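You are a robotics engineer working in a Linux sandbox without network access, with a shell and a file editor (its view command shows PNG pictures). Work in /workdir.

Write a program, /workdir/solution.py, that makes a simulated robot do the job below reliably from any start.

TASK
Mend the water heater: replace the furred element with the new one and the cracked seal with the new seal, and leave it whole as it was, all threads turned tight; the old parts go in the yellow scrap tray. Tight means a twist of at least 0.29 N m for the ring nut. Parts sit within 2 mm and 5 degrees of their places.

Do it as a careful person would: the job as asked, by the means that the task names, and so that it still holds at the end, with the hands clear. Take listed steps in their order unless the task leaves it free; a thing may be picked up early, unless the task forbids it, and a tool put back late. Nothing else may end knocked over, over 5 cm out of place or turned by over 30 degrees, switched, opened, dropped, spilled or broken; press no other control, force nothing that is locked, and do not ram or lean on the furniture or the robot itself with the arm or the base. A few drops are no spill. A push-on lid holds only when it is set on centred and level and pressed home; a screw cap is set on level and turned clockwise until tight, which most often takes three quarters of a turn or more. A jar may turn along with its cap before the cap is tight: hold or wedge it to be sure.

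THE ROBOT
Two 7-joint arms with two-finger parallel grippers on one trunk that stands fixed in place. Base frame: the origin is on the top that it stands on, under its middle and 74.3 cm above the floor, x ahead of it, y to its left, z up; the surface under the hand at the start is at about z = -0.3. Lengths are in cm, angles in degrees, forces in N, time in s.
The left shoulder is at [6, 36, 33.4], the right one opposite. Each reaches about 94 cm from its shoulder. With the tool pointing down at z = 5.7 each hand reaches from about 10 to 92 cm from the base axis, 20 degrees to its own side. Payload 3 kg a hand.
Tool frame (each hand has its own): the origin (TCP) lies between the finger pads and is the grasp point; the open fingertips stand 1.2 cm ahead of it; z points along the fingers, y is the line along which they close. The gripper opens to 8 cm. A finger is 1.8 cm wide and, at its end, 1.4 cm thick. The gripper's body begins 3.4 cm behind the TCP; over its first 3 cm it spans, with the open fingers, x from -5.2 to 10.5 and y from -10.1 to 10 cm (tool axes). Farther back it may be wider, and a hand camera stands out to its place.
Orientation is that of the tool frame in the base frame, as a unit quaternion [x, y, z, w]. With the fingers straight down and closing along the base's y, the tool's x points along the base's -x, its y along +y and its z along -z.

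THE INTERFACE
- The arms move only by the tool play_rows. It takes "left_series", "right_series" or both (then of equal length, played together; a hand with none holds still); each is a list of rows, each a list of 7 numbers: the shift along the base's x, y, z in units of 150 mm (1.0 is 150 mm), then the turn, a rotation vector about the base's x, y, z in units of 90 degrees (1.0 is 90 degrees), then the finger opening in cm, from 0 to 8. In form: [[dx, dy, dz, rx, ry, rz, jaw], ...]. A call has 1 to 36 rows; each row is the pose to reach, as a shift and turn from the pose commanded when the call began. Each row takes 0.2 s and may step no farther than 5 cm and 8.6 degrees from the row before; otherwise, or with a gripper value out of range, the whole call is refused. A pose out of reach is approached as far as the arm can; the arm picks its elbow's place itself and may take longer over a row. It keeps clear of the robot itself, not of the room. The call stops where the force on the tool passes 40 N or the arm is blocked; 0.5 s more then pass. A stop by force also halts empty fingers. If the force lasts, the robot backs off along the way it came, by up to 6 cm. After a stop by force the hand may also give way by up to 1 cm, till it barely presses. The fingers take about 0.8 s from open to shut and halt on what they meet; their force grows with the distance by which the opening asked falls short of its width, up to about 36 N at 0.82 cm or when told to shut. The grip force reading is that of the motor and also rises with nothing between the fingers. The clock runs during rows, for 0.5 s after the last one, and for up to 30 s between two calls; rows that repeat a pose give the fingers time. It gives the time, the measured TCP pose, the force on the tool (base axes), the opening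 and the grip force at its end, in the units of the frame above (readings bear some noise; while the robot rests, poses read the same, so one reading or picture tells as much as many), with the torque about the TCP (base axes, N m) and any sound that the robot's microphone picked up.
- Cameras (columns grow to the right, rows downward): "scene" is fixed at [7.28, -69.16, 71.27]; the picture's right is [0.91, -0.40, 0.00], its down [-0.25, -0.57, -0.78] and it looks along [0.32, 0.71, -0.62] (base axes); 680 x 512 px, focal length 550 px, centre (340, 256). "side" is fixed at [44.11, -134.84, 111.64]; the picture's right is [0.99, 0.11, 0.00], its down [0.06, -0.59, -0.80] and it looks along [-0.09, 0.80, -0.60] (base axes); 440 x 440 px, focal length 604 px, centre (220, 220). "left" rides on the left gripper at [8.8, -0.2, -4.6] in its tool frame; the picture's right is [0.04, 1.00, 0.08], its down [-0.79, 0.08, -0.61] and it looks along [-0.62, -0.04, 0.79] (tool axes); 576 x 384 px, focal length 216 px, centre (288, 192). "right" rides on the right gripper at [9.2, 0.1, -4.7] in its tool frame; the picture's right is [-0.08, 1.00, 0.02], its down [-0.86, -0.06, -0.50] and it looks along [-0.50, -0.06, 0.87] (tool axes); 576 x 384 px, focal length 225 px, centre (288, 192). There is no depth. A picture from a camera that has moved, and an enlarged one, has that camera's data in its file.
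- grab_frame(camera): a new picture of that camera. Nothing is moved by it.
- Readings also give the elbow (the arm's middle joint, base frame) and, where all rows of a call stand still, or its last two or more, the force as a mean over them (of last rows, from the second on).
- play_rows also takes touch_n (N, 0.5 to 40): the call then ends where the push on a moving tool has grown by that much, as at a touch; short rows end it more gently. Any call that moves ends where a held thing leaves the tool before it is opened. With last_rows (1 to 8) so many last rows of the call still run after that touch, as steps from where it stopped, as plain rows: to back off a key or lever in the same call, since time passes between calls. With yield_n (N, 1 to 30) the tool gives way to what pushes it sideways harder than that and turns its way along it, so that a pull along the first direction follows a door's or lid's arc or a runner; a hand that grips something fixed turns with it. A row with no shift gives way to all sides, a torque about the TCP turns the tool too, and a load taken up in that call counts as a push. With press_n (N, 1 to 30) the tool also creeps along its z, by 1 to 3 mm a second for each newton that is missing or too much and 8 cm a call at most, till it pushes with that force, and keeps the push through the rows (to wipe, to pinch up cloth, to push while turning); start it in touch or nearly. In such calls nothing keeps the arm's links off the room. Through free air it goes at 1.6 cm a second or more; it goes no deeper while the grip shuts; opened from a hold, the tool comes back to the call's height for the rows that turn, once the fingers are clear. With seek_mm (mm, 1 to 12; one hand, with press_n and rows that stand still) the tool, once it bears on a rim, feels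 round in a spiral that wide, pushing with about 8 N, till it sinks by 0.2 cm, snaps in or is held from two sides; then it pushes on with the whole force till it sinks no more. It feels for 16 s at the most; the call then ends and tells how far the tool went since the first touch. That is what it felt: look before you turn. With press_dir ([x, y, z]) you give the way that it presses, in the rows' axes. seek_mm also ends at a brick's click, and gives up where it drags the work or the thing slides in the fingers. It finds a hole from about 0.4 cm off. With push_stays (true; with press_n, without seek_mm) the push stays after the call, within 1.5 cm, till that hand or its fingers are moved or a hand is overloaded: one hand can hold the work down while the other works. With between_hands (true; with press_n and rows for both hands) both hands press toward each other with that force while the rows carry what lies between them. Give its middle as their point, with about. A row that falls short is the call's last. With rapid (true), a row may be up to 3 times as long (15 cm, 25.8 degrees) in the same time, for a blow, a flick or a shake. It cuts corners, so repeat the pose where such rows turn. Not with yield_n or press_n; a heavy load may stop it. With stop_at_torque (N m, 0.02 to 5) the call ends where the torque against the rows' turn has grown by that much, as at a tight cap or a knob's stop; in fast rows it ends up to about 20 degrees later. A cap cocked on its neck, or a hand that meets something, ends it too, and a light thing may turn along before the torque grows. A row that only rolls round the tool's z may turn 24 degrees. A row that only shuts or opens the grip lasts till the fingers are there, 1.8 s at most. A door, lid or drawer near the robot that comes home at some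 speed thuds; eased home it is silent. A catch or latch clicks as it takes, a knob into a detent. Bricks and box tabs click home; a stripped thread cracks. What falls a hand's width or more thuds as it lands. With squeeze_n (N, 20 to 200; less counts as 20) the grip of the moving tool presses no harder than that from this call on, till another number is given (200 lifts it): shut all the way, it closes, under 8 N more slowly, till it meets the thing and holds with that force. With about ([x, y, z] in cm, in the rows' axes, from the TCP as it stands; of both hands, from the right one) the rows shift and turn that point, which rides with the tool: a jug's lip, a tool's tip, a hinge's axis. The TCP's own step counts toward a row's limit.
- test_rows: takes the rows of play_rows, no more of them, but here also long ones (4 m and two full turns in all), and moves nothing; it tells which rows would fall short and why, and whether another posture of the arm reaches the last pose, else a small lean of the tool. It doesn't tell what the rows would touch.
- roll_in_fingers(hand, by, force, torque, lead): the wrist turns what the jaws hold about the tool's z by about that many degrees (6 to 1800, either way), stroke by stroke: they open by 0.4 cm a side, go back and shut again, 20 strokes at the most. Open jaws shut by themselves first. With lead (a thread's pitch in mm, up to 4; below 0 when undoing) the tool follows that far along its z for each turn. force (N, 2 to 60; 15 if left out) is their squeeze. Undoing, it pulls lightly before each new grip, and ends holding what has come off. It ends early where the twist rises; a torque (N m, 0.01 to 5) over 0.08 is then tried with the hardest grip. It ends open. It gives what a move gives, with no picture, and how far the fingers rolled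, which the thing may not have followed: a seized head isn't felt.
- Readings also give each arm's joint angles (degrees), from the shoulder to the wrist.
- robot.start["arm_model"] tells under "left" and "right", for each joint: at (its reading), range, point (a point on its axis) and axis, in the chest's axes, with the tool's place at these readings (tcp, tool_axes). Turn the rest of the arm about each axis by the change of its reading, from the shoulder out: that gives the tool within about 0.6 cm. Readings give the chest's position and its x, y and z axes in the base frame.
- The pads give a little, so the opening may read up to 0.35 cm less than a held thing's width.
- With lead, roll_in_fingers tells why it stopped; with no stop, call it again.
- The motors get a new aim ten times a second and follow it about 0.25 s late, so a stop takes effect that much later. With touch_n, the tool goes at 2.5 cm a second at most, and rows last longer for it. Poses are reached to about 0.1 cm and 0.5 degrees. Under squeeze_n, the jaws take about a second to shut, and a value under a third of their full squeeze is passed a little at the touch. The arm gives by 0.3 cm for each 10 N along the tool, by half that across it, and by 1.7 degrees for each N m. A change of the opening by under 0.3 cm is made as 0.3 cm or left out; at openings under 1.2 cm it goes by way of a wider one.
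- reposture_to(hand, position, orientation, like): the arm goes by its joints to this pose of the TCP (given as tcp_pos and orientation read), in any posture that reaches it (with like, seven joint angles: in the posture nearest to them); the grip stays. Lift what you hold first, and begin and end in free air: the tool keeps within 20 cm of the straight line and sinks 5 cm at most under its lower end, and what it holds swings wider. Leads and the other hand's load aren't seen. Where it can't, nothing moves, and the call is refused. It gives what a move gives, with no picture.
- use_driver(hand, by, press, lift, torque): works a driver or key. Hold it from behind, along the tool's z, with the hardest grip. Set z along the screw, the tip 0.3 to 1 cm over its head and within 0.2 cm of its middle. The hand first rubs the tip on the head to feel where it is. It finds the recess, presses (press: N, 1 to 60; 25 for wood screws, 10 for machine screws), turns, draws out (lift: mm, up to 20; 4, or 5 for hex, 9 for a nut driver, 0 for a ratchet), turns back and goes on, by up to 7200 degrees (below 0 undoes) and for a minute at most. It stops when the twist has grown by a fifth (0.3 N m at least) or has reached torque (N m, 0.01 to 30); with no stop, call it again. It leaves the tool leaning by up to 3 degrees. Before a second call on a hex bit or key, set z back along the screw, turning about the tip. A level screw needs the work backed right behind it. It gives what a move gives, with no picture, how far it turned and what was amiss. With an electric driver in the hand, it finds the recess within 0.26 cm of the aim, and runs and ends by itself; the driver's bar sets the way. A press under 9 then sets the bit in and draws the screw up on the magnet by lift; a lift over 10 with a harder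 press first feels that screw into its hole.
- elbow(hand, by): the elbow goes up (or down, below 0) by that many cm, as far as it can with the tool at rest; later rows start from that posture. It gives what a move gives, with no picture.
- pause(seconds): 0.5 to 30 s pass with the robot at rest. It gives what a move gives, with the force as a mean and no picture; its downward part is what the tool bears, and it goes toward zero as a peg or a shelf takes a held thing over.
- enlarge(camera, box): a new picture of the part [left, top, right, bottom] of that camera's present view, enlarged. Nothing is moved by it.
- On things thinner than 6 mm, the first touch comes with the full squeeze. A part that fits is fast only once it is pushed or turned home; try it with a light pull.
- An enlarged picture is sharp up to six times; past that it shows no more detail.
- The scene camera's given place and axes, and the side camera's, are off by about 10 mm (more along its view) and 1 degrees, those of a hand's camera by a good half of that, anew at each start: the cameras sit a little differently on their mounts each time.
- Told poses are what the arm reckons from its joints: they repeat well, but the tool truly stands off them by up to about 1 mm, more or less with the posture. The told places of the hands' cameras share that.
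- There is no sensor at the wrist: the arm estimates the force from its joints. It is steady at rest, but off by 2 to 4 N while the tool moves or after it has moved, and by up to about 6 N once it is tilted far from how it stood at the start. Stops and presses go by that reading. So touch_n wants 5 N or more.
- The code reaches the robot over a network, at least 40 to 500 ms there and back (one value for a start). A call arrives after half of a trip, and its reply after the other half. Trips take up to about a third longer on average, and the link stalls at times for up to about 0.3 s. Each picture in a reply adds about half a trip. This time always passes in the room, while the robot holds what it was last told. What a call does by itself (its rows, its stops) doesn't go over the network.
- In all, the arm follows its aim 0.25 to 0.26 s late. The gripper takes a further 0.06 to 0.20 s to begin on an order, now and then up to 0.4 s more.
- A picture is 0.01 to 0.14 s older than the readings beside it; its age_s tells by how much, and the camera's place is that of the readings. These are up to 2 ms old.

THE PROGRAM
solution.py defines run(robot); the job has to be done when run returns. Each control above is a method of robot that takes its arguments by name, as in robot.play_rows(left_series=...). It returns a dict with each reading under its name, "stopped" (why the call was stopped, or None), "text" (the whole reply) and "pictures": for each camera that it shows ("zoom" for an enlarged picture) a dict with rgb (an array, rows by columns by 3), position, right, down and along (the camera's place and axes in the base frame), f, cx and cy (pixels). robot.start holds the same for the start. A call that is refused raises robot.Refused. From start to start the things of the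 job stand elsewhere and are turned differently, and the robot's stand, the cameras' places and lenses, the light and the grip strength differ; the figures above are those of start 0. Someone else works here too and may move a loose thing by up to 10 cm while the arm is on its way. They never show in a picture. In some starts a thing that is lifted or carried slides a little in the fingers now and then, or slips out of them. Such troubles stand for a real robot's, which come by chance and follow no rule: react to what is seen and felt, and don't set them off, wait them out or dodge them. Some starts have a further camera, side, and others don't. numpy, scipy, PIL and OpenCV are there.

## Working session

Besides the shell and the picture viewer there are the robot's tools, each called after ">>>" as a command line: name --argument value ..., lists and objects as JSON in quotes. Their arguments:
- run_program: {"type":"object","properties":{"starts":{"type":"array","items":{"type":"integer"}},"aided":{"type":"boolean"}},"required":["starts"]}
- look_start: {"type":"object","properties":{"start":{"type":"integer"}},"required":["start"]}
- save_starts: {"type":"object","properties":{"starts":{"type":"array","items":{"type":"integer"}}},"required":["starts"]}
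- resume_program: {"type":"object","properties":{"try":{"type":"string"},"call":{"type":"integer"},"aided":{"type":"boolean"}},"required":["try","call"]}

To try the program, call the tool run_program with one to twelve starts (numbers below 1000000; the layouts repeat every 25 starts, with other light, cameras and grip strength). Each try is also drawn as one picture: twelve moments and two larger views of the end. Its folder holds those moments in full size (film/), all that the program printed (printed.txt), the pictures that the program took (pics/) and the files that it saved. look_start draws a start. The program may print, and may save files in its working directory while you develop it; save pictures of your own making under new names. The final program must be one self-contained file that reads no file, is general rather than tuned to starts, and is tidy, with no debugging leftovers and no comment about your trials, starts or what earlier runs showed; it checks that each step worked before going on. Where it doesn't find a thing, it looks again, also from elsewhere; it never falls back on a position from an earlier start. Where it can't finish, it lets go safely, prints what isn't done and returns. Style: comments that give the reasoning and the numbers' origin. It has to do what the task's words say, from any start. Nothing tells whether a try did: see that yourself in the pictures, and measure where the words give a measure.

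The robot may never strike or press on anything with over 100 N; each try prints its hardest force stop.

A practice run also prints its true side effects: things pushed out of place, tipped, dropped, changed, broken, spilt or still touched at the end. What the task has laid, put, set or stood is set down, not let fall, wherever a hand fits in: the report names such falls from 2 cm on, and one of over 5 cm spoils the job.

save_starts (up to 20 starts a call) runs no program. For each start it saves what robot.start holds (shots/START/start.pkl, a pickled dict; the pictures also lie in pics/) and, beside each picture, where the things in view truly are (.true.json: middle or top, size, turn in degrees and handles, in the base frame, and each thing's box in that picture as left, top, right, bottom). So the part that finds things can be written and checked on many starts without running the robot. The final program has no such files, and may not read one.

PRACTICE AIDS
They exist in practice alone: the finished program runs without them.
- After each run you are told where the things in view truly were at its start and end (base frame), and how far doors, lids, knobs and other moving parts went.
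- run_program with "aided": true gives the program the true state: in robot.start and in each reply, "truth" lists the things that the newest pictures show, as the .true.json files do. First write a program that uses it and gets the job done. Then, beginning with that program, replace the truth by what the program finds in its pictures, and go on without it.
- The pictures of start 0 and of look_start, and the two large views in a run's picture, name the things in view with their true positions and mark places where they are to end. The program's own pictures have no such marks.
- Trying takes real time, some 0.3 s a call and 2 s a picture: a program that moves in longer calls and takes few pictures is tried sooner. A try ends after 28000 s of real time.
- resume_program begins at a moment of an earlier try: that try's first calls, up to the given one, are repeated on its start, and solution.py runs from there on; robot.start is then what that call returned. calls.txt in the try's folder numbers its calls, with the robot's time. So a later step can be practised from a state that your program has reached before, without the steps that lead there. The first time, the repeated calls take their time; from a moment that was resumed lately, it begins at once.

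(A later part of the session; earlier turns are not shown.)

View /tmp/m.png

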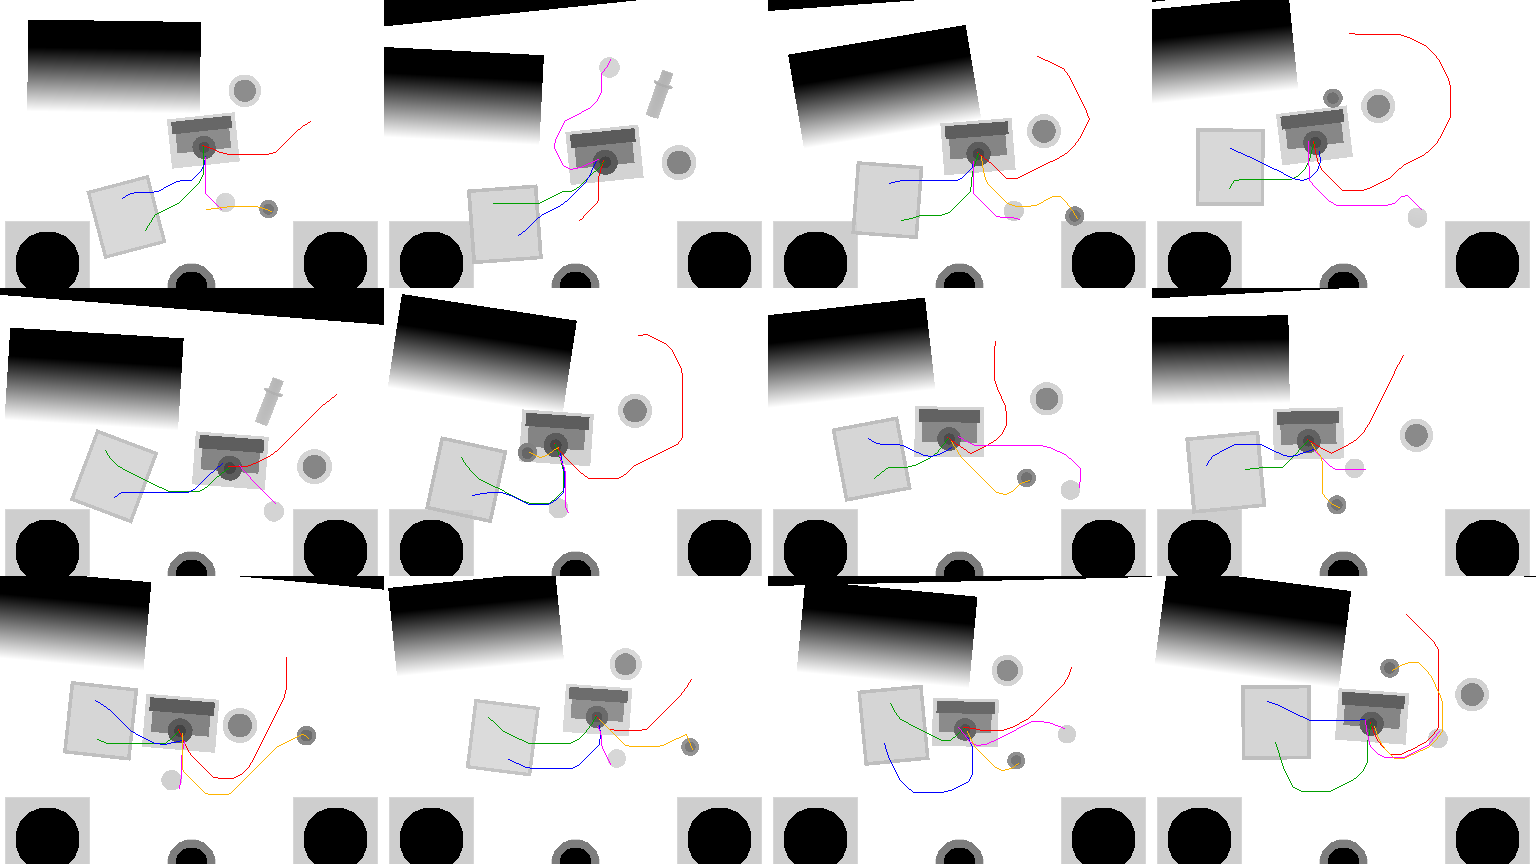

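>>> run_program --starts '[175,177,178,179,184,186,187,189,190,191,192,195]' --aided true

```text
start 175: the program ran to its end; ended at 694 s after 374 calls; force stops 1, the hardest at 40 N; side effects: none; picture: runs/067_start175/film.png
truly, at the start (base frame, cm): new seal middle [21.3, -27.7, 0.1], turned -154.0 degrees; new element middle [24.3, -16.7, 5.7], turned 133.0 degrees; ring nut middle [34.1, 2.6, 11.6], turned -91.0 degrees; furred element middle [34.1, 2.6, 10.1], turned -91.0 degrees; yellow scrap tray top [28.9, 22.1, 0.1], turned -80.0 degrees; leaflet middle [57.1, 29.4, 13.2], turned -84.0 degrees; element stand middle [44.1, -21.7, 4.2], turned -4.0 degrees
truly, at the end (base frame, cm): new seal middle [34.2, 2.5, 11.6], turned -156.0 degrees; new element middle [34.2, 2.6, 10.1], turned -92.0 degrees; ring nut middle [34.1, 2.6, 11.5], turned -162.0 degrees; furred element middle [34.1, 22.9, 6.0], turned -59.0 degrees; cracked seal middle [24.1, 21.1, 0.5], turned -21.0 degrees; yellow scrap tray top [28.9, 22.1, 0.1], turned -80.0 degrees
Trying again to fit the new element: stopped in row 8 (right hand): the held thing left the tool.
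Trying again to screw the ring nut on tight: the hand met too much force.
The heater is mended, and the old parts are in the tray.
[694 49] end elbow (49.1, 385.6) press None

start 177: the program ran to its end; ended at 522 s after 287 calls; force stops 0; side effects: none; picture: runs/067_start177/film.png
truly, at the start (base frame, cm): new seal middle [26.9, -3.0, -0.1], turned -38.0 degrees; new element middle [17.7, 1.5, 5.5], turned -35.0 degrees; ring nut middle [33.7, 8.7, 11.5], turned -89.0 degrees; furred element middle [33.7, 8.7, 10.0], turned -89.0 degrees; yellow scrap tray top [25.8, 29.3, -0.2], turned -85.0 degrees; leaflet middle [55.5, 34.5, 12.3], turned -89.0 degrees
truly, at the end (base frame, cm): new seal middle [33.7, 8.7, 11.5], turned -98.0 degrees; new element middle [33.7, 8.6, 10.0], turned -88.0 degrees; ring nut middle [33.7, 8.7, 11.4], turned 155.0 degrees; furred element middle [31.3, 29.7, 5.9], turned -65.0 degrees; cracked seal middle [23.0, 28.9, 0.3], turned -67.0 degrees; yellow scrap tray top [25.8, 29.3, -0.2], turned -85.0 degrees
The heater is mended, and the old parts are in the tray.
[522 43] end elbow (34.21, 3.9) press None

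start 178: the program ran to its end; ended at 598 s after 316 calls; force stops 0; side effects: none; picture: runs/067_start178/film.png
truly, at the start (base frame, cm): new seal middle [21.0, -6.0, -0.3], turned 63.0 degrees; new element middle [24.9, -36.5, 5.0], turned -159.0 degrees; ring nut middle [32.3, -10.9, 10.6], turned -94.0 degrees; furred element middle [32.3, -10.9, 9.2], turned -94.0 degrees; yellow scrap tray top [22.6, 15.8, -0.4], turned -69.0 degrees; leaflet middle [59.4, 20.7, 12.6], turned -91.0 degrees; element stand middle [35.0, -27.1, 3.5], turned -41.0 degrees
truly, at the end (base frame, cm): new seal middle [32.3, -10.9, 10.6], turned -143.0 degrees; new element middle [32.4, -10.9, 9.2], turned -94.0 degrees; ring nut middle [32.3, -10.9, 10.5], turned -137.0 degrees; furred element middle [27.5, 19.8, 5.4], turned 12.0 degrees; cracked seal middle [18.7, 12.2, 0.1], turned -69.0 degrees; yellow scrap tray top [22.7, 15.9, -0.4], turned -69.0 degrees
The heater is mended, and the old parts are in the tray.
[598 42] end elbow (38.4, 341.6) press None

start 179: the program ran to its end; ended at 755 s after 328 calls; force stops 1, the hardest at 40 N; side effects: none; picture: runs/067_start179/film.png
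truly, at the start (base frame, cm): new seal middle [20.8, 4.9, 0.2], turned -166.0 degrees; new element middle [32.0, -28.8, 6.0], turned -151.0 degrees; ring nut middle [33.2, 2.8, 12.2], turned -95.0 degrees; furred element middle [33.2, 2.8, 10.6], turned -95.0 degrees; yellow scrap tray top [35.7, 22.7, 0.1], turned -96.0 degrees; leaflet middle [63.7, 34.0, 14.1], turned -95.0 degrees; yellow scrap tray middle [35.7, 22.7, 1.2], turned -96.0 degrees; element stand middle [34.6, -12.1, 4.4], turned -111.0 degrees
truly, at the end (base frame, cm): new seal middle [20.8, 4.9, 0.2], turned -166.0 degrees; new element middle [32.0, -28.8, 6.0], turned -151.0 degrees; ring nut middle [57.3, -6.1, 1.4], turned 30.0 degrees; furred element middle [36.1, 22.5, 6.4], turned -57.0 degrees; cracked seal middle [57.2, -21.3, 0.2], turned 29.0 degrees; yellow scrap tray top [35.7, 22.7, 0.1], turned -96.0 degrees; element stand middle [34.6, -12.1, 4.4], turned -111.0 degrees
Trying again to put the cracked seal in the tray: the hand met too much force.
Stopped: no attempt to put the cracked seal in the tray worked. Not done: put the cracked seal in the tray; fit the new seal; fit the new element; scr
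[755 487] end elbow (37.3, 666.0) press None

start 184: the program ran to its end; ended at 478 s after 255 calls; force stops 0; side effects: none; picture: runs/067_start184/film.png
truly, at the start (base frame, cm): new seal middle [54.7, -8.6, 0.2], turned 173.0 degrees; new element middle [48.5, -21.2, 2.0], turned -121.0 degrees; ring nut middle [31.3, -7.5, 12.2], turned -84.0 degrees; furred element middle [31.3, -7.5, 10.7], turned -84.0 degrees; yellow scrap tray top [15.7, 17.4, 0.1], turned -86.0 degrees; leaflet middle [49.8, 29.8, 12.9], turned -93.0 degrees; element stand middle [31.3, -25.8, 4.4], turned -83.0 degrees
truly, at the end (base frame, cm): new seal middle [31.4, -7.4, 12.4], turned -118.0 degrees; new element middle [57.5, -7.7, 2.0], turned -102.0 degrees; ring nut middle [16.5, -1.3, 1.4], turned -129.0 degrees; furred element middle [13.5, 12.2, 6.4], turned 74.0 degrees; cracked seal middle [20.9, 17.7, 0.6], turned -45.0 degrees; yellow scrap tray top [15.7, 17.4, 0.1], turned -86.0 degrees
Trying again to fit the new element: stopped in row 13 (right hand): the arm was blocked (hand on something outside).
Trying again to fit the new element: stopped in row 4 (right hand): the arm was blocked (hand on something outside).
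Trying again to fit the new element: stopped in row 3 (right hand): the arm was blocked (hand on something outside).
Trying again to fit the new element: stopped in row 4 (right hand): the arm was blocked (hand on something outside).
Trying again to fit the new element: stopped in row 4 (right hand): the arm was blocked (hand on something outside).
Trying again to fit the new element: stopped in row 3 (right hand): the arm was blocked.
Trying again to fit the new element: stopped in row 3 (right hand): the arm was blocked (hand on something outside).
Trying again to fit the new element: stopped in row 3 (right hand): the arm was blocked (hand on something outside).
Stopped: no attempt to fit the new element worked. Not done: fit the new element; screw the ring nut on tight; see that the old parts are still in the
[478 61] end elbow (37.42, 63.7) press : 47 N

start 186: the program ran to its end; ended at 637 s after 300 calls; force stops 1, the hardest at 53 N; side effects: none; picture: runs/067_start186/film.png
truly, at the start (base frame, cm): new seal middle [26.2, -10.3, -0.5], turned -141.0 degrees; new element middle [29.2, -28.7, 4.8], turned 52.0 degrees; ring nut middle [36.6, -5.3, 10.5], turned -94.0 degrees; furred element middle [36.6, -5.3, 9.0], turned -94.0 degrees; yellow scrap tray top [31.1, 18.0, -0.5], turned -97.0 degrees; leaflet middle [61.7, 23.6, 12.0], turned -84.0 degrees; yellow scrap tray middle [31.1, 18.0, 0.7], turned -97.0 degrees; element stand middle [49.8, -12.4, 3.4], turned -137.0 degrees
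truly, at the end (base frame, cm): new element middle [36.7, -5.4, 9.0], turned 87.0 degrees; ring nut middle [36.6, -5.3, 10.4], turned -128.0 degrees; furred element middle [36.3, 21.6, 5.2], turned -57.0 degrees; cracked seal middle [26.6, 18.6, -0.1], turned -37.0 degrees; yellow scrap tray top [31.1, 18.0, -0.5], turned -97.0 degrees
The heater is mended, and the old parts are in the tray.
[636 39] end elbow (36.91, 15.8) press None

start 187: the program ran to its end; ended at 653 s after 301 calls; force stops 0; side effects: none; picture: runs/067_start187/film.png
truly, at the start (base frame, cm): new seal middle [32.3, -26.8, 0.2], turned 15.0 degrees; new element middle [25.8, -14.3, 5.4], turned -24.0 degrees; ring nut middle [33.6, -1.5, 11.0], turned -91.0 degrees; furred element middle [33.6, -1.5, 9.6], turned -91.0 degrees; yellow scrap tray top [34.5, 16.4, 0.2], turned -85.0 degrees; leaflet middle [57.4, 18.6, 13.9], turned -91.0 degrees; element stand middle [48.4, -12.0, 4.0], turned -144.0 degrees
truly, at the end (base frame, cm): new seal middle [33.6, -1.5, 11.1], turned 56.0 degrees; new element middle [33.6, -1.5, 9.6], turned 89.0 degrees; ring nut middle [33.6, -1.5, 11.0], turned -128.0 degrees; furred element middle [30.0, 11.8, 5.9], turned -105.0 degrees; cracked seal middle [37.5, 16.5, 0.6], turned 173.0 degrees; yellow scrap tray top [34.5, 16.4, 0.2], turned -85.0 degrees
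The heater is mended, and the old parts are in the tray.
[653 40] end elbow (36.91, 653.1) press None

start 189: the program ran to its end; ended at 533 s after 289 calls; force stops 0; side effects: none; picture: runs/067_start189/film.png
truly, at the start (base frame, cm): new seal middle [31.1, -23.4, 0.4], turned -143.0 degrees; new element middle [48.7, -11.5, 6.0], turned -179.0 degrees; ring nut middle [35.0, -7.0, 12.0], turned -95.0 degrees; furred element middle [35.0, -7.0, 10.5], turned -95.0 degrees; yellow scrap tray top [35.3, 17.0, 0.3], turned -90.0 degrees; leaflet middle [60.7, 22.6, 14.2], turned -97.0 degrees; element stand middle [42.1, -32.0, 4.5], turned -75.0 degrees; yellow scrap tray middle [35.3, 17.0, 1.4], turned -90.0 degrees
truly, at the end (base frame, cm): new seal middle [35.0, -6.9, 12.1], turned -88.0 degrees; new element middle [35.0, -7.0, 10.5], turned -94.0 degrees; ring nut middle [35.0, -7.0, 11.9], turned 65.0 degrees; furred element middle [30.1, 16.9, 6.4], turned -49.0 degrees; cracked seal middle [37.9, 19.2, 0.8], turned 89.0 degrees; yellow scrap tray top [35.3, 17.1, 0.3], turned -90.0 degrees
The heater is mended, and the old parts are in the tray.
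[533 44] end elbow (36.41, 532.9) press None

start 190: the program ran to its end; ended at 870 s after 427 calls; force stops 0; side effects: none; picture: runs/067_start190/film.png
truly, at the start (base frame, cm): new seal middle [23.2, 8.3, -0.4], turned 57.0 degrees; new element middle [55.6, -23.3, 5.0], turned 136.0 degrees; ring nut middle [36.1, 0.6, 10.8], turned -94.0 degrees; furred element middle [36.1, 0.6, 9.3], turned -94.0 degrees; yellow scrap tray top [30.9, 22.6, -0.5], turned -94.0 degrees; leaflet middle [58.7, 29.0, 11.5], turned -91.0 degrees; element stand middle [39.8, -17.2, 3.6], turned -120.0 degrees; yellow scrap tray middle [30.9, 22.6, 0.5], turned -94.0 degrees
truly, at the end (base frame, cm): new seal middle [36.1, 0.7, 10.9], turned -3.0 degrees; new element middle [24.3, -7.9, 1.2], turned -125.0 degrees; ring nut middle [60.1, -5.4, 0.7], turned 169.0 degrees; furred element middle [26.4, 22.9, 5.4], turned -54.0 degrees; yellow scrap tray top [31.0, 22.8, -0.5], turned -94.0 degrees; element stand middle [39.8, -17.2, 3.6], turned -120.0 degrees; yellow scrap tray middle [31.0, 22.8, 0.5], turned -94.0 degrees
Trying again to fit the new seal: the new seal is not where it was.
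Trying again to fit the new element: stopped in row 7 (right hand): the held thing left the tool.
Trying again to fit the new element: the new element lies otherwise than the grip was chosen for.
Trying again to fit the new element: the new element lies otherwise than the grip was chosen for.
Trying again to fit the new element: no hand can get at the new element.
Trying again to fit the new element: the new element has slid in the fingers.
Trying again to fit the new element: stopped in row 9 (right hand): the held thing left the tool.
Trying again to fit the new element: the fingers shut to 3.29 cm, which is not the new element.
Trying again to fit the new element: the new element did not stay where it was put.
Stopped: no attempt to fit the new element worked. Not done: fit the new element; screw the ring nut on tight; see that the old parts are still in the
[869 81] end elbow (43.9, 602.1) press None

start 191: the program ran to its end; ended at 631 s after 300 calls; force stops 0; side effects: none; picture: runs/067_start191/film.png
truly, at the start (base frame, cm): new seal middle [27.9, -8.4, -0.1], turned 64.0 degrees; new element middle [47.1, -15.1, 5.5], turned -144.0 degrees; ring nut middle [35.9, 0.0, 11.4], turned -96.0 degrees; furred element middle [35.9, 0.0, 9.9], turned -96.0 degrees; yellow scrap tray top [34.2, 18.4, -0.2], turned -93.0 degrees; leaflet middle [63.3, 22.2, 12.5], turned -99.0 degrees; element stand middle [34.7, -22.2, 4.0], turned -54.0 degrees; yellow scrap tray middle [34.2, 18.4, 0.8], turned -93.0 degrees
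truly, at the end (base frame, cm): new seal middle [35.9, 0.0, 11.4], turned 118.0 degrees; new element middle [36.0, 0.0, 9.9], turned -97.0 degrees; ring nut middle [35.9, 0.0, 11.3], turned 158.0 degrees; furred element middle [39.4, 17.9, 5.8], turned -53.0 degrees; cracked seal middle [31.9, 18.4, 0.3], turned -174.0 degrees; yellow scrap tray top [34.2, 18.4, -0.2], turned -93.0 degrees
The heater is mended, and the old parts are in the tray.
[631 49] end elbow (36.3, 13.8) press None

start 192: the program ran to its end; ended at 678 s after 321 calls; force stops 0; side effects: none; picture: runs/067_start192/film.png
truly, at the start (base frame, cm): new seal middle [19.9, -12.7, 0.0], turned 46.0 degrees; new element middle [47.8, -14.9, 5.6], turned -89.0 degrees; ring nut middle [30.3, -1.7, 11.7], turned -96.0 degrees; furred element middle [30.3, -1.7, 10.2], turned -96.0 degrees; yellow scrap tray top [28.2, 17.0, -0.1], turned -84.0 degrees; leaflet middle [56.3, 31.3, 12.5], turned -99.0 degrees; element stand middle [39.3, -20.8, 4.1], turned -102.0 degrees
truly, at the end (base frame, cm): new seal middle [30.3, -1.7, 11.7], turned 99.0 degrees; new element middle [30.3, -1.7, 10.2], turned -95.0 degrees; ring nut middle [30.3, -1.7, 11.6], turned 161.0 degrees; furred element middle [22.7, 16.5, 6.1], turned -64.0 degrees; cracked seal middle [33.9, 21.7, 0.4], turned -4.0 degrees; yellow scrap tray top [28.2, 17.0, -0.1], turned -84.0 degrees
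Trying again to fit the new element: stopped in row 4 (right hand): the held thing left the tool.
The heater is mended, and the old parts are in the tray.
[678 43] end elbow (36.91, 677.9) press None

start 195: the program ran to its end; ended at 615 s after 327 calls; force stops 0; side effects: none; picture: runs/067_start195/film.png
truly, at the start (base frame, cm): new seal middle [25.2, -1.9, 0.3], turned -100.0 degrees; new element middle [24.7, -22.1, 5.5], turned -125.0 degrees; ring nut middle [32.4, 0.1, 11.0], turned -90.0 degrees; furred element middle [32.4, 0.1, 9.6], turned -90.0 degrees; yellow scrap tray top [27.3, 19.0, 0.2], turned -92.0 degrees; leaflet middle [58.5, 28.8, 13.8], turned -88.0 degrees; element stand middle [45.5, -7.7, 4.1], turned -82.0 degrees
truly, at the end (base frame, cm): new seal middle [32.4, 0.1, 11.1], turned 176.0 degrees; new element middle [32.3, 0.1, 9.6], turned -92.0 degrees; ring nut middle [32.4, 0.1, 11.0], turned -52.0 degrees; furred element middle [21.9, 19.0, 5.9], turned -52.0 degrees; cracked seal middle [33.3, 18.7, 0.7], turned -51.0 degrees; yellow scrap tray top [27.3, 19.0, 0.2], turned -92.0 degrees
The heater is mended, and the old parts are in the tray.
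[615 50] end elbow (37.01, 328.8) press None
```

```bash
cd /workdir; grep -v "^\[[0-9 ]*\]       [rl] " runs/067_start179/log.txt | sed -n '/== put the cracked/,$p' | cut -c1-210 | head -90
```

```text
[257 25] == put the cracked seal in the tray call 137
[262 25]   survey 1 []
[281 39]   go right [30.9  2.4 13.5] [101.0, array([ 0., -0.,  0.])] cost 2.1 [1.7 2.3 0. ]
[284 40]   saw#28 cracked seal  [33.2   2.82 11.86] lean 0.9 yaw -4.5 s 1.067 [0.79] ERR [-0.    0.03  0.04] tilt 0 dyaw 0.5
[285 40]   saw#29 cracked seal  [33.2   2.86 11.81] lean 0.5 yaw -4.5 s 1.067 [0.78 0.81] ERR [-0.01  0.06 -0.01] tilt 0 dyaw 0.5
[288 40]    lower False -0.0
[292 41]   saw#30 cracked seal  [33.01  2.78 13.95] lean 3.4 yaw -4.9 s 1.067 [0.85] ERR [0.03 0.1  0.03] tilt 4 dyaw 1.1
[292 41]    in hand [0.02 0.06 0.17] [-3.   1.4 -0. ]
[292 43]    route 0 24 [[31, 2, 18], [23, -4, 16], [21, -12, 8], [29, -17, 14], [38, -22, 11], [47, -24, 7]]
[302 43]   go right [ 49.  -23.6   1.5] [75.0, array([ 3., -1., -0.])] cost 5.3 None
[303 44]   saw#31 cracked seal  [ 51.25 -24.18   8.78] lean 0.9 yaw -29.8 s 1.067 [0.8] ERR [-0.06  0.02 -0.14] tilt 1 dyaw 1.2
[303 44]    in hand [ 0.04  0.03 -0.08] [ 0.8 -0.4  0. ]
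[308 44]    lower False 0.01
[310 44]    lower True -0.08
[314 44]   saw#32 cracked seal  [ 51.32 -24.15  -0.39] lean 0.4 yaw -30.0 s 1.067 [0.9] ERR [ 0.02 -0.04 -0.11] tilt 0 dyaw 1.0
[314 44] == put the cracked seal in the tray call 162
[319 44]    straighten right [-44. -56.  44. 121.  35. 116.  -6.] [  6. -33.  18. 124.  15. 101.  22.]
[321 44]   survey 1 []
[355 103]   go right [ 53.  -25.8   1.1] [45.0, array([0., 0., 0.])] cost 3.3 [ 1.5 -2.3  0. ]
[357 103]   saw#34 cracked seal  [ 51.42 -24.11  -0.32] lean 0.2 yaw -30.0 s 1.067 [0.93] ERR [ 0.11 -0.01 -0.04] tilt 0 dyaw 1.0
[359 103]   saw#35 cracked seal  [ 51.4  -24.14  -0.24] lean 0.5 yaw -30.0 s 1.067 [0.92 0.92] ERR [ 0.1  -0.04  0.04] tilt 0 dyaw 1.0
[361 103]    lower False 0.03
[364 103]   saw#36 cracked seal  [ 51.46 -24.24   1.62] lean 0.8 yaw -30.0 s 1.067 [0.91] ERR [0.06 0.07 0.  ] tilt 1 dyaw 1.0
[364 103]    in hand [ 0.02 -0.07  0.05] [-0.1  0.4  0. ]
[364 105]    route 0 12 [[53, -26, 5], [53, -25, 7], [54, -24, 7], [55, -23, 7], [56, -21, 7], [56, -21, 9]]
[370 105]   go right [ 56.4 -20.6   1.3] [105.0, array([-0., -0.,  0.])] cost 9.7 None
[371 105]   saw#37 cracked seal  [ 54.24 -21.2    8.7 ] lean 0.1 yaw 30.5 s 1.067 [0.9] ERR [ 0.04  0.   -0.02] tilt 1 dyaw 0.5
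[371 105]    in hand [ 0.04 -0.02 -0.02] [ 0.3 -0.1 -0. ]
[375 105]    lower False -0.05
[377 105]    lower True 0.07
[380 105]   saw#38 cracked seal  [ 54.25 -21.11  -0.27] lean 0.4 yaw 30.0 s 1.067 [0.91] ERR [ 0.05 -0.01  0.01] tilt 0 dyaw 1.0
[380 105] == put the cracked seal in the tray call 187
[386 105]    straighten right [ -9. -37.  29. 124.  20. 103.  15.] [  7. -33.  18. 124.  15. 101.  22.]
[387 105]   survey 1 []
[421 184]   go right [ 53.1 -19.1   1.2] [30.0, array([ 0., -0.,  0.])] cost 3.6 [1.5 2.3 0. ]
[423 184]   saw#40 cracked seal  [ 54.26 -21.07  -0.26] lean 0.0 yaw 30.0 s 1.067 [0.94] ERR [0.06 0.03 0.02] tilt 0 dyaw 1.0
[424 184]   saw#41 cracked seal  [ 54.27 -21.07  -0.26] lean 0.1 yaw 30.0 s 1.067 [0.94 0.92] ERR [0.07 0.03 0.02] tilt 0 dyaw 1.0
[427 184]    lower False -0.03
[430 184]   saw#42 cracked seal  [ 54.28 -21.01   1.77] lean 0.6 yaw 30.0 s 1.067 [0.81] ERR [0.08 0.09 0.05] tilt 0 dyaw 1.0
[430 184]    in hand [-0.01  0.08 -0.  ] [ 0.5  0.2 -0. ]
[430 186]    route 0 8 [[53, -19, 5], [52, -20, 7], [49, -22, 7], [47, -22, 9]]
[435 186]   go right [ 47.1 -22.2   1.2] [30.0, array([-0., -0.,  0.])] cost 10.8 None
[436 186]   saw#43 cracked seal  [ 48.3  -24.17   8.67] lean 0.2 yaw 30.0 s 1.067 [0.88] ERR [0.09 0.04 0.05] tilt 0 dyaw 1.0
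[436 186]    in hand [-0.01 -0.02 -0.  ] [ 0.1  0.  -0. ]
[440 186]    lower False 0.09
[442 186]    lower True 0.04
[445 186]   saw#44 cracked seal  [ 48.16 -24.14  -0.27] lean 0.1 yaw 30.0 s 1.067 [0.94] ERR [0.06 0.06 0.01] tilt 0 dyaw 1.0
[445 186] == put the cracked seal in the tray call 212
[449 186]   survey 1 []
[486 252]   go right [ 46.5 -25.8   1.2] [135.0, array([ 0.,  0., -0.])] cost 6.6 [1.5 2.3 0. ]
[488 252]   saw#46 cracked seal  [ 48.18 -24.17  -0.3 ] lean 0.3 yaw 30.0 s 1.067 [0.85] ERR [ 0.07  0.03 -0.02] tilt 0 dyaw 1.0
[490 252]   saw#47 cracked seal  [ 48.2  -24.18  -0.24] lean 0.8 yaw 30.0 s 1.067 [0.87 0.9 ] ERR [0.1  0.02 0.04] tilt 0 dyaw 1.0
[492 252]    lower False -0.01
[496 252]   saw#48 cracked seal  [ 48.17 -24.24   1.71] lean 0.3 yaw 30.0 s 1.067 [0.84] ERR [ 0.07  0.06 -0.01] tilt 0 dyaw -0.0
[496 252]    in hand [-0.03  0.1   0.09] [-0.2 -0.5  0. ]
[496 254]    route 0 12 [[47, -26, 5], [47, -26, 7], [49, -26, 7], [50, -26, 7], [51, -26, 7], [52, -26, 9]]
[501 254]   go right [ 51.8 -26.3   1.3] [195.0, array([ 0.,  0., -0.])] cost 15.5 None
[502 255]   saw#49 cracked seal  [ 51.16 -24.14   8.7 ] lean 0.6 yaw 90.0 s 1.067 [0.76] ERR [-0.03  0.06 -0.02] tilt 1 dyaw 1.0
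[502 255]    in hand [-0.01 -0.01 -0.03] [-0.3 -0.4  0. ]
[506 255]    lower False -0.0
Trying again to put the cracked seal in the tray: the hand met too much force.
[514 255] == put the cracked seal in the tray call 236
[514 255]   saw#50 cracked seal  [ 51.18 -24.18   9.73] lean 0.1 yaw 90.3 s 1.067 [0.8] ERR [0.07 0.02 0.01] tilt 0 dyaw 0.3
[514 255]    in hand [ 0.02 -0.    0.01] [ 0.  0. -0.]
[514 257]    route 0 35 [[52, -26, 9], [53, -25, 7], [54, -24, 7], [54, -23, 7], [55, -22, 7], [56, -20, 7]]
[525 257]   go right [ 55.8 -19.6   1.3] [-45.0, array([ 1.,  1., -0.])] cost 16.5 None
[526 257]   saw#51 cracked seal  [ 54.25 -21.18   8.75] lean 0.3 yaw -150.2 s 1.067 [0.89] ERR [ 0.05  0.02 -0.07] tilt 0 dyaw 0.8
[526 257]    in hand [-0.06 -0.01 -0.04] [-0.1  0.2 -0. ]
[531 257]    lower False -0.02
[533 257]    lower True 0.02
[536 258]   saw#52 cracked seal  [ 54.2  -21.13  -0.31] lean 0.2 yaw -150.0 s 1.067 [0.9] ERR [-0.    0.07 -0.03] tilt 0 dyaw 0.0
[536 258] == put the cracked seal in the tray call 248
[541 258]    straighten right [ 76. -38. -32. 125.  -8.  99.  52.] [  7. -33.  18. 124.  15. 101.  22.]
[543 258]   survey 1 []
[580 326]   go right [ 55.8 -19.5   1.2] [135.0, array([ 0., -0., -0.])] cost 9.7 [ 1.5 -2.3  0. ]
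[582 326]   saw#54 cracked seal  [ 54.21 -21.17  -0.29] lean 0.0 yaw -150.0 s 1.067 [0.92] ERR [ 0.01  0.03 -0.01] tilt 0 dyaw -0.0
[584 326]   saw#55 cracked seal  [ 54.22 -21.16  -0.28] lean 0.0 yaw -150.0 s 1.067 [0.9 0.9] ERR [ 0.02  0.04 -0.  ] tilt 0 dyaw -0.0
[586 326]    lower False -0.01
[589 326]   saw#56 cracked seal  [ 54.24 -21.08   1.69] lean 0.4 yaw -150.0 s 1.067 [0.88] ERR [ 0.04  0.02 -0.03] tilt 0 dyaw 1.0
[589 326]    in hand [-0.09 -0.06  0.04] [-0.2  0.3  0. ]
[589 328]    route 0 12 [[56, -20, 5], [55, -19, 7], [54, -18, 7], [53, -17, 7], [51, -16, 7], [51, -16, 9]]
[595 328]   go right [ 50.7 -16.    1.2] [195.0, array([ 0., -0.,  0.])] cost 16.2 None
[596 328]   saw#57 cracked seal  [ 51.28 -18.06   8.7 ] lean 0.2 yaw -89.6 s 1.067 [0.89] ERR [ 0.08  0.04 -0.02] tilt 0 dyaw 1.4
[596 328]    in hand [ 0.03  0.01 -0.02] [-0.1 -0.1  0. ]
[600 328]    lower False 0.04
[603 328]    lower True 0.03
[606 328]   saw#58 cracked seal  [ 51.29 -18.15  -0.28] lean 0.1 yaw -90.0 s 1.067 [0.9] ERR [0.09 0.05 0.  ] tilt 0 dyaw 1.0
[606 328] == put the cracked seal in the tray call 274
[614 328]    straighten right [-21. -42.  36. 123.  25. 106.   8.] [  7. -33.  18. 124.  15. 101.  22.]
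[616 328]   survey 1 []
```

View /workdir/runs/067_start179/film.png

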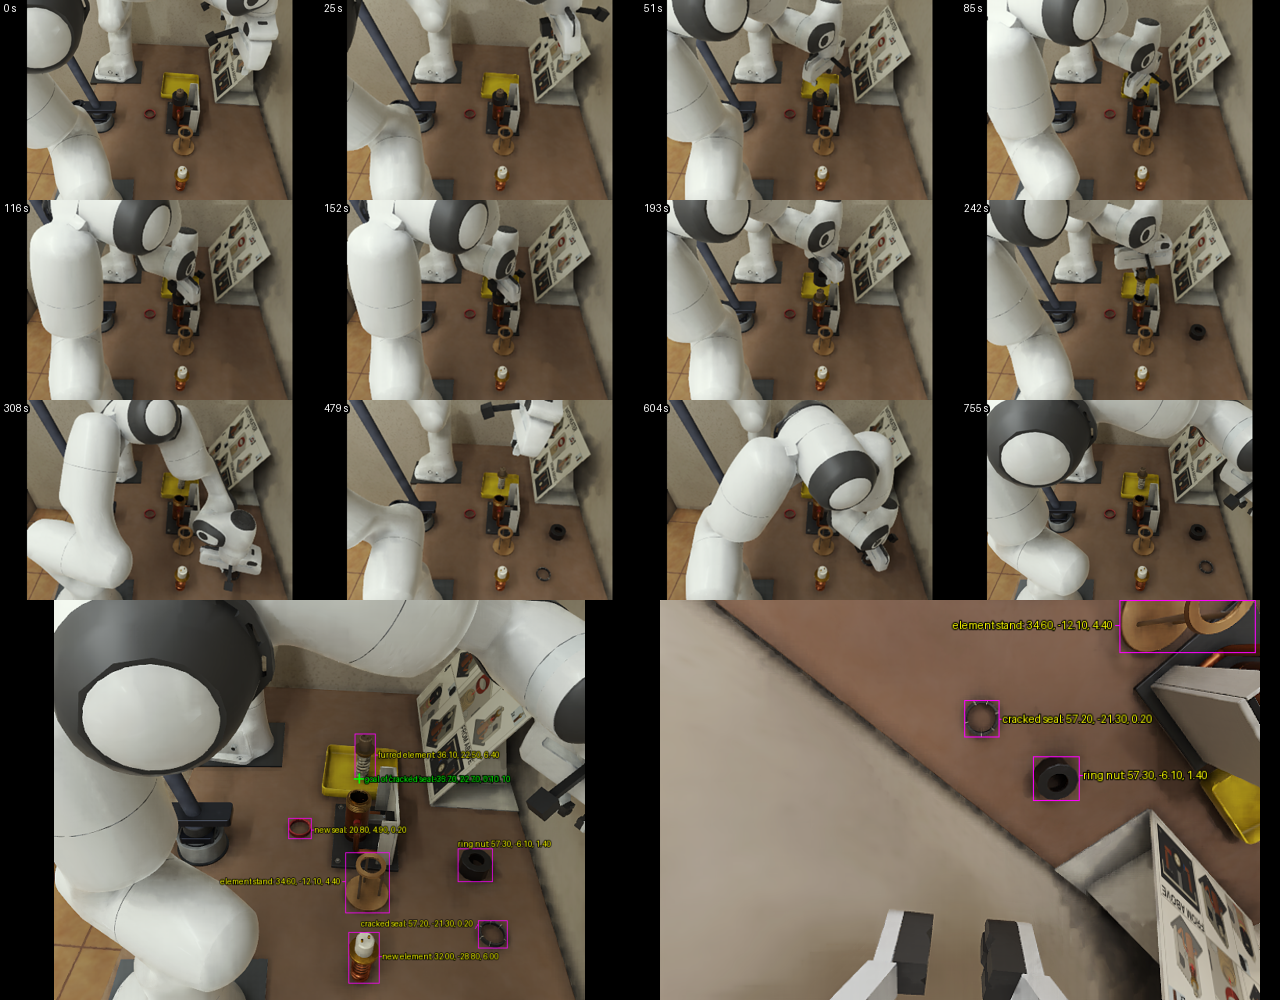

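```bash
cd /workdir; grep -v "^\[[0-9 ]*\]       [rl] " runs/067_start179/log.txt | sed -n '/== put the furred/,/== put the cracked/p' | cut -c1-210 | head -30; ls runs/067_start179; echo; cat runs/067_start184/log.txt | sed -n '/== fit the new el/,$p' | cut -c1-230 | head -70
```

```text
[213 20] == put the furred element in the tray call 111
[218 20]    straighten right [-40. -53.  44. 122.  33. 114.  -3.] [  7. -33.  18. 124.  15. 101.  22.]
[220 20]   survey 1 []
[226 22]   go right [33.2  2.8 15.3] [100.0, array([ 0., -0.,  0.])] cost 0.0 [11.  0.  0.]
[229 22]   saw#21 furred element  [33.26  2.82  4.35] lean 0.3 yaw -4.9 s 1.067 [0.91] ERR [ 0.03  0.03 -0.19] tilt 0 dyaw 0.1
[231 22]   saw#22 furred element  [33.24  2.8   4.3 ] lean 0.4 yaw -4.9 s 1.067 [0.91 0.91] ERR [ 0.01  0.03 -0.23] tilt 0 dyaw 0.1
[231 22]   saw#22 furred element pins [33.24  2.8   4.3 ] lean 0.4 yaw -3.9 s 1.067 [0.98 0.95] ERR [ 0.01  0.03 -0.23] tilt 0 dyaw 1.1
[233 22]    lower False 0.05
[240 23]   saw#23 furred element  [33.19  2.87 14.68] lean 0.4 yaw -3.9 s 1.067 [0.91] ERR [ 0.05 -0.   -0.25] tilt 0 dyaw 1.1
[240 23]    in hand [-0.07  0.02  0.02] [-0.  0. -0.]
[240 25]    route 0 12 [[33, 3, 26], [30, 7, 26], [31, 11, 23], [33, 16, 23], [36, 20, 17], [36, 22, 18]]
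[245 25]   go right [36.1 22.5 11.2] [138.0, array([ 0., -0.,  0.])] cost 0.1 None
[246 25]   saw#25 furred element  [36.02 22.43  9.13] lean 0.3 yaw 34.0 s 1.067 [0.91] ERR [ 0.05  0.04 -0.21] tilt 0 dyaw 1.0
[246 25]    in hand [-0.08  0.   -0.03] [ 0.1 -0.5  0. ]
[251 25]    lower False 0.02
[253 25]    lower True -0.0
[257 25]   saw#26 furred element  [36.11 22.55  0.07] lean 0.0 yaw 33.9 s 1.067 [0.9] ERR [ 0.    0.05 -0.26] tilt 0 dyaw 0.9
[257 25] == put the cracked seal in the tray call 137
calls.txt
ck_111.pkl
ck_137.pkl
ck_162.pkl
ck_187.pkl
ck_212.pkl
ck_236.pkl
ck_248.pkl
ck_274.pkl
ck_300.pkl
ck_46.pkl
data.pkl
film
film.png
log.txt
pics
printed.txt
solution.py

[349 44] == fit the new element call 187
[357 44]    straighten right [-20. -38.  36. 123.  24. 109.  10.] [  6. -31.  18. 124.  17. 104.  21.]
[358 44]   survey 1 []
[368 46]   go right [ 52.7 -22.6   2.5] [161.0, array([ -0., -15.,  -0.])] cost 4.8 [11.  0. 70.]
[370 46]   saw#43 new element  [ 42.42 -19.03   1.42] lean 85.0 yaw -23.8 s 1.068 [0.97] ERR [-0.36  0.19 -0.05] tilt 85 dyaw 7.2
[372 46]   saw#44 new element  [ 42.43 -19.03   1.41] lean 84.9 yaw -23.7 s 1.068 [0.98 0.91] ERR [-0.35  0.19 -0.05] tilt 85 dyaw 7.3
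[375 46]       r [52.79, -22.63, 2.35] F [1.4, -1.0, 0.7] T 0.0 gap 4.41 0.0 [  17   29   -2  129   16   36 -160] [6.0]   
[375 46]    lower False -0.04
[379 46]       r [52.81, -22.68, 4.3] F [0.9, 1.0, -1.7] T -0.06 gap 2.85 44.1 [  17   26   -2  129   16   38 -159] [25]   
[379 46]   saw#45 new element  [ 42.52 -18.97   3.41] lean 85.3 yaw -25.7 s 1.068 [0.92] ERR [-0.28  0.19  0.  ] tilt 85 dyaw 5.3
[379 46]    in hand [ 0.   -0.1  -0.06] [ 0.1 -0.4  0.4]
[379 48]    cramped 3226.3 [[53, -23, 7], [53, -23, 25], [54, -20, 25], [54, -17, 25], [55, -14, 25], [55, -11, 25], [55, -8, 25]]
[390 48]       r [53.37, -14.66, 25.25] F [0.8, -0.1, -2.8] T 0.05 gap 2.85 43.7 [ 26  20  -3 102   2  91   1] [] the arm was blocked (h ['the right wrist leant on something, up to 36 N'] 
Trying again to fit the new element: stopped in row 13 (right hand): the arm was blocked (hand on something outside).
[394 48] == fit the new element call 209
[394 48]   saw#46 new element  [ 59.57 -11.88  16.61] lean 38.1 yaw -158.9 s 1.068 [0.95] ERR [ 0.05  0.19 -0.21] tilt 38 dyaw 60.1
[394 48]    in hand [0.01 0.28 0.04] [-0.4  0.2 -1.1]
[394 50]    cramped 2265.0 [[53, -15, 25], [54, -13, 25], [54, -12, 25], [55, -10, 25], [55, -9, 25], [55, -7, 23]]
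[398 50]       r [53.4, -14.06, 25.28] F [1.5, -0.4, -1.8] T 0.01 gap 2.85 44.0 [26 22 -3 99  5 94  6] [] the arm was blocked (h ['the right wrist leant on something, up to 48 N'] 
Trying again to fit the new element: stopped in row 4 (right hand): the arm was blocked (hand on something outside).
[402 50] == fit the new element call 214
[402 50]   saw#47 new element  [ 59.57 -12.31  16.42] lean 35.9 yaw -165.6 s 1.068 [0.93] ERR [ 0.14  0.12 -0.16] tilt 36 dyaw 60.4
[402 50]    in hand [ 0.01 -0.07 -0.02] [ 0.1 -0.1  0.2]
[402 51]    cramped 2168.2 [[53, -14, 25], [54, -13, 25], [54, -11, 25], [55, -10, 25], [55, -8, 25], [55, -7, 21]]
[406 51]       r [51.96, -13.93, 25.4] F [-1.4, -1.0, -2.6] T 0.02 gap 2.85 43.2 [ 26  20  -3 102   6  93   8] [] the arm was blocked (h ['the right wrist leant on something, up to 40 N'] 
Trying again to fit the new element: stopped in row 3 (right hand): the arm was blocked (hand on something outside).
[410 51] == fit the new element call 219
[410 51]   saw#48 new element  [ 58.14 -12.31  16.49] lean 35.5 yaw -166.7 s 1.068 [0.93] ERR [ 0.04  0.09 -0.16] tilt 35 dyaw 60.3
[410 51]    in hand [-0.   -0.03 -0.04] [ 0.  -0.1  0.1]
[410 53]    cramped 1452.9 [[52, -14, 25], [53, -13, 25], [54, -11, 25], [54, -10, 25], [55, -8, 25], [55, -7, 21]]
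[414 53]       r [50.88, -13.45, 25.48] F [0.9, -0.1, -1.5] T 0.05 gap 2.85 43.8 [ 26  19  -3 103  10  95  13] [] the arm was blocked (h ['the right wrist leant on something, up to 30 N'] 
Trying again to fit the new element: stopped in row 4 (right hand): the arm was blocked (hand on something outside).
[418 53] == fit the new element call 224
[418 53]   saw#49 new element  [ 56.78 -12.72  16.27] lean 32.8 yaw -174.1 s 1.068 [0.9] ERR [ 0.12  0.08 -0.23] tilt 32 dyaw 61.9
[418 53]    in hand [-0.01 -0.02  0.03] [ 0.  -0.   0.1]
[418 54]    cramped 923.8 [[51, -13, 26], [52, -12, 25], [53, -11, 25], [54, -9, 25], [55, -8, 25], [55, -7, 20]]
[421 54]       r [51.18, -12.76, 25.58] F [0.3, 0.1, -1.8] T 0.0 gap 2.85 44.1 [ 24  21  -4 101  16  96  19] [] the arm was blocked (h ['the right wrist leant on something, up to 47 N'] 
Trying again to fit the new element: stopped in row 4 (right hand): the arm was blocked (hand on something outside).
[425 54] == fit the new element call 229
[425 54]   saw#50 new element  [ 56.58 -12.91  16.03] lean 29.7 yaw 177.1 s 1.068 [0.9] ERR [ 0.07  0.06 -0.19] tilt 29 dyaw 62.1
[425 54]    in hand [-0.    0.03  0.01] [-0.   0.  -0.1]
[425 56]    cramped 844.4 [[51, -13, 26], [52, -12, 25], [53, -11, 25], [54, -10, 25], [54, -9, 25], [55, -7, 25], [55, -7, 20]]
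[428 56]       r [51.07, -12.35, 25.77] F [-0.1, 0.1, -1.9] T -0.12 gap 2.85 43.9 [ 24  21  -4 101  17  97  20] [] the arm was blocked; t ['the right wrist leant on something, up to 38 N'] 
Trying again to fit the new element: stopped in row 3 (right hand): the arm was blocked.
[432 56]       r [51.07, -12.35, 25.77] F [-0.1, 0.1, -1.9] T -0.11 gap 2.85 44.1 [ 24  21  -4 101  17  97  20] []  ['the right wrist leant on something, up to 10 N'] 
[432 56] == fit the new element call 234
[432 56]   saw#51 new element  [ 56.39 -12.57  16.19] lean 29.2 yaw 175.6 s 1.068 [0.9] ERR [ 0.04  0.06 -0.21] tilt 29 dyaw 62.6
[432 56]    in hand [0.03 0.03 0.02] [-0.   0.1 -0. ]
[432 58]    cramped 794.6 [[51, -12, 26], [52, -11, 26], [53, -10, 26], [54, -9, 25], [54, -8, 25], [55, -7, 25], [55, -7, 20]]
[435 58]       r [51.01, -12.09, 25.86] F [1.7, 0.2, -2.3] T -0.04 gap 2.85 44.7 [ 24  21  -4 101  18  97  21] [] the arm was blocked (h ['the right wrist leant on something, up to 38 N'] 
Trying again to fit the new element: stopped in row 3 (right hand): the arm was blocked (hand on something outside).
[439 58]       r [51.02, -12.08, 25.86] F [1.7, 0.1, -2.3] T -0.04 gap 2.85 44.2 [ 24  21  -4 101  18  97  21] []  ['the right wrist leant on something, up to 9 N'] 
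[439 58] == fit the new element call 239
[439 58]   saw#52 new element  [ 56.3  -12.38  16.24] lean 28.9 yaw 174.9 s 1.068 [0.91] ERR [ 0.06  0.08 -0.24] tilt 29 dyaw 61.9
[439 58]    in hand [-0.01 -0.04  0.01] [ 0. -0.  0.]
[439 59]    cramped 779.0 [[51, -12, 26], [52, -11, 26], [53, -10, 26], [54, -9, 25], [54, -8, 25], [55, -8, 25], [55, -8, 20]]
[442 59]       r [50.85, -11.39, 26.04] F [1.7, -1.6, -2.9] T -0.04 gap 2.85 44.3 [ 24  21  -4 101  19  97  23] [] the arm was blocked (h ['the right wrist leant on something, up to 39 N'] 
Trying again to fit the new element: stopped in row 3 (right hand): the arm was blocked (hand on something outside).
[446 59]       r [50.85, -11.38, 26.04] F [1.7, -1.6, -2.9] T -0.03 gap 2.85 44.2 [ 24  21  -4 101  19  97  23] []  ['the right wrist leant on something, up to 7 N'] 
Stopped: no attempt to fit the new element worked. Not done: fit the new element; screw the ring nut on tight; see that the old parts are still in the tray.
[446 61]    cramped 127.5 [[51, -11, 27], [39, -2, 29], [35, 0, 29], [35, 0, 29], [35, 0, 29], [47, -3, 29], [58, -7, 21]]
[453 61]       r [34.99, -0.04, 28.56] F [-0.2, -0.5, -2.0] T 0.11 gap 2.85 44.4 [ 42  14  16 106 -13 101 -10] []  ['the right wrist leant on something, up to 9 N'] 
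[461 61]   go right [57.5 -7.5  9.9] [180.0, array([ 1., 42.,  0.])] cost 4.7 None
[466 61]       r [57.6, -7.5, 12.56] F [1.0, -1.0, -1.1] T 0.14 gap 2.85 43.6 [  30   22   -3  125 -109   18  -48] [6.0]   
[468 61]       r [57.54, -7.48, 10.02] F [0.8, -0.4, 0.0] T -0.04 gap 2.85 44.5 [  30   26   -2  123 -113   19  -43] [6.0] the force on the tool   
[468 61]    lower True 10.36
[471 61]       r [57.54, -7.5, 10.02] F [0.9, -1.3, -0.3] T 0.06 gap 2.85 43.6 [  30   26   -2  124 -114   19  -42] [6.0] the force on the tool   
[471 61]    lower True 10.36
[478 61] end elbow (37.42, 63.7) press : 47 N
```

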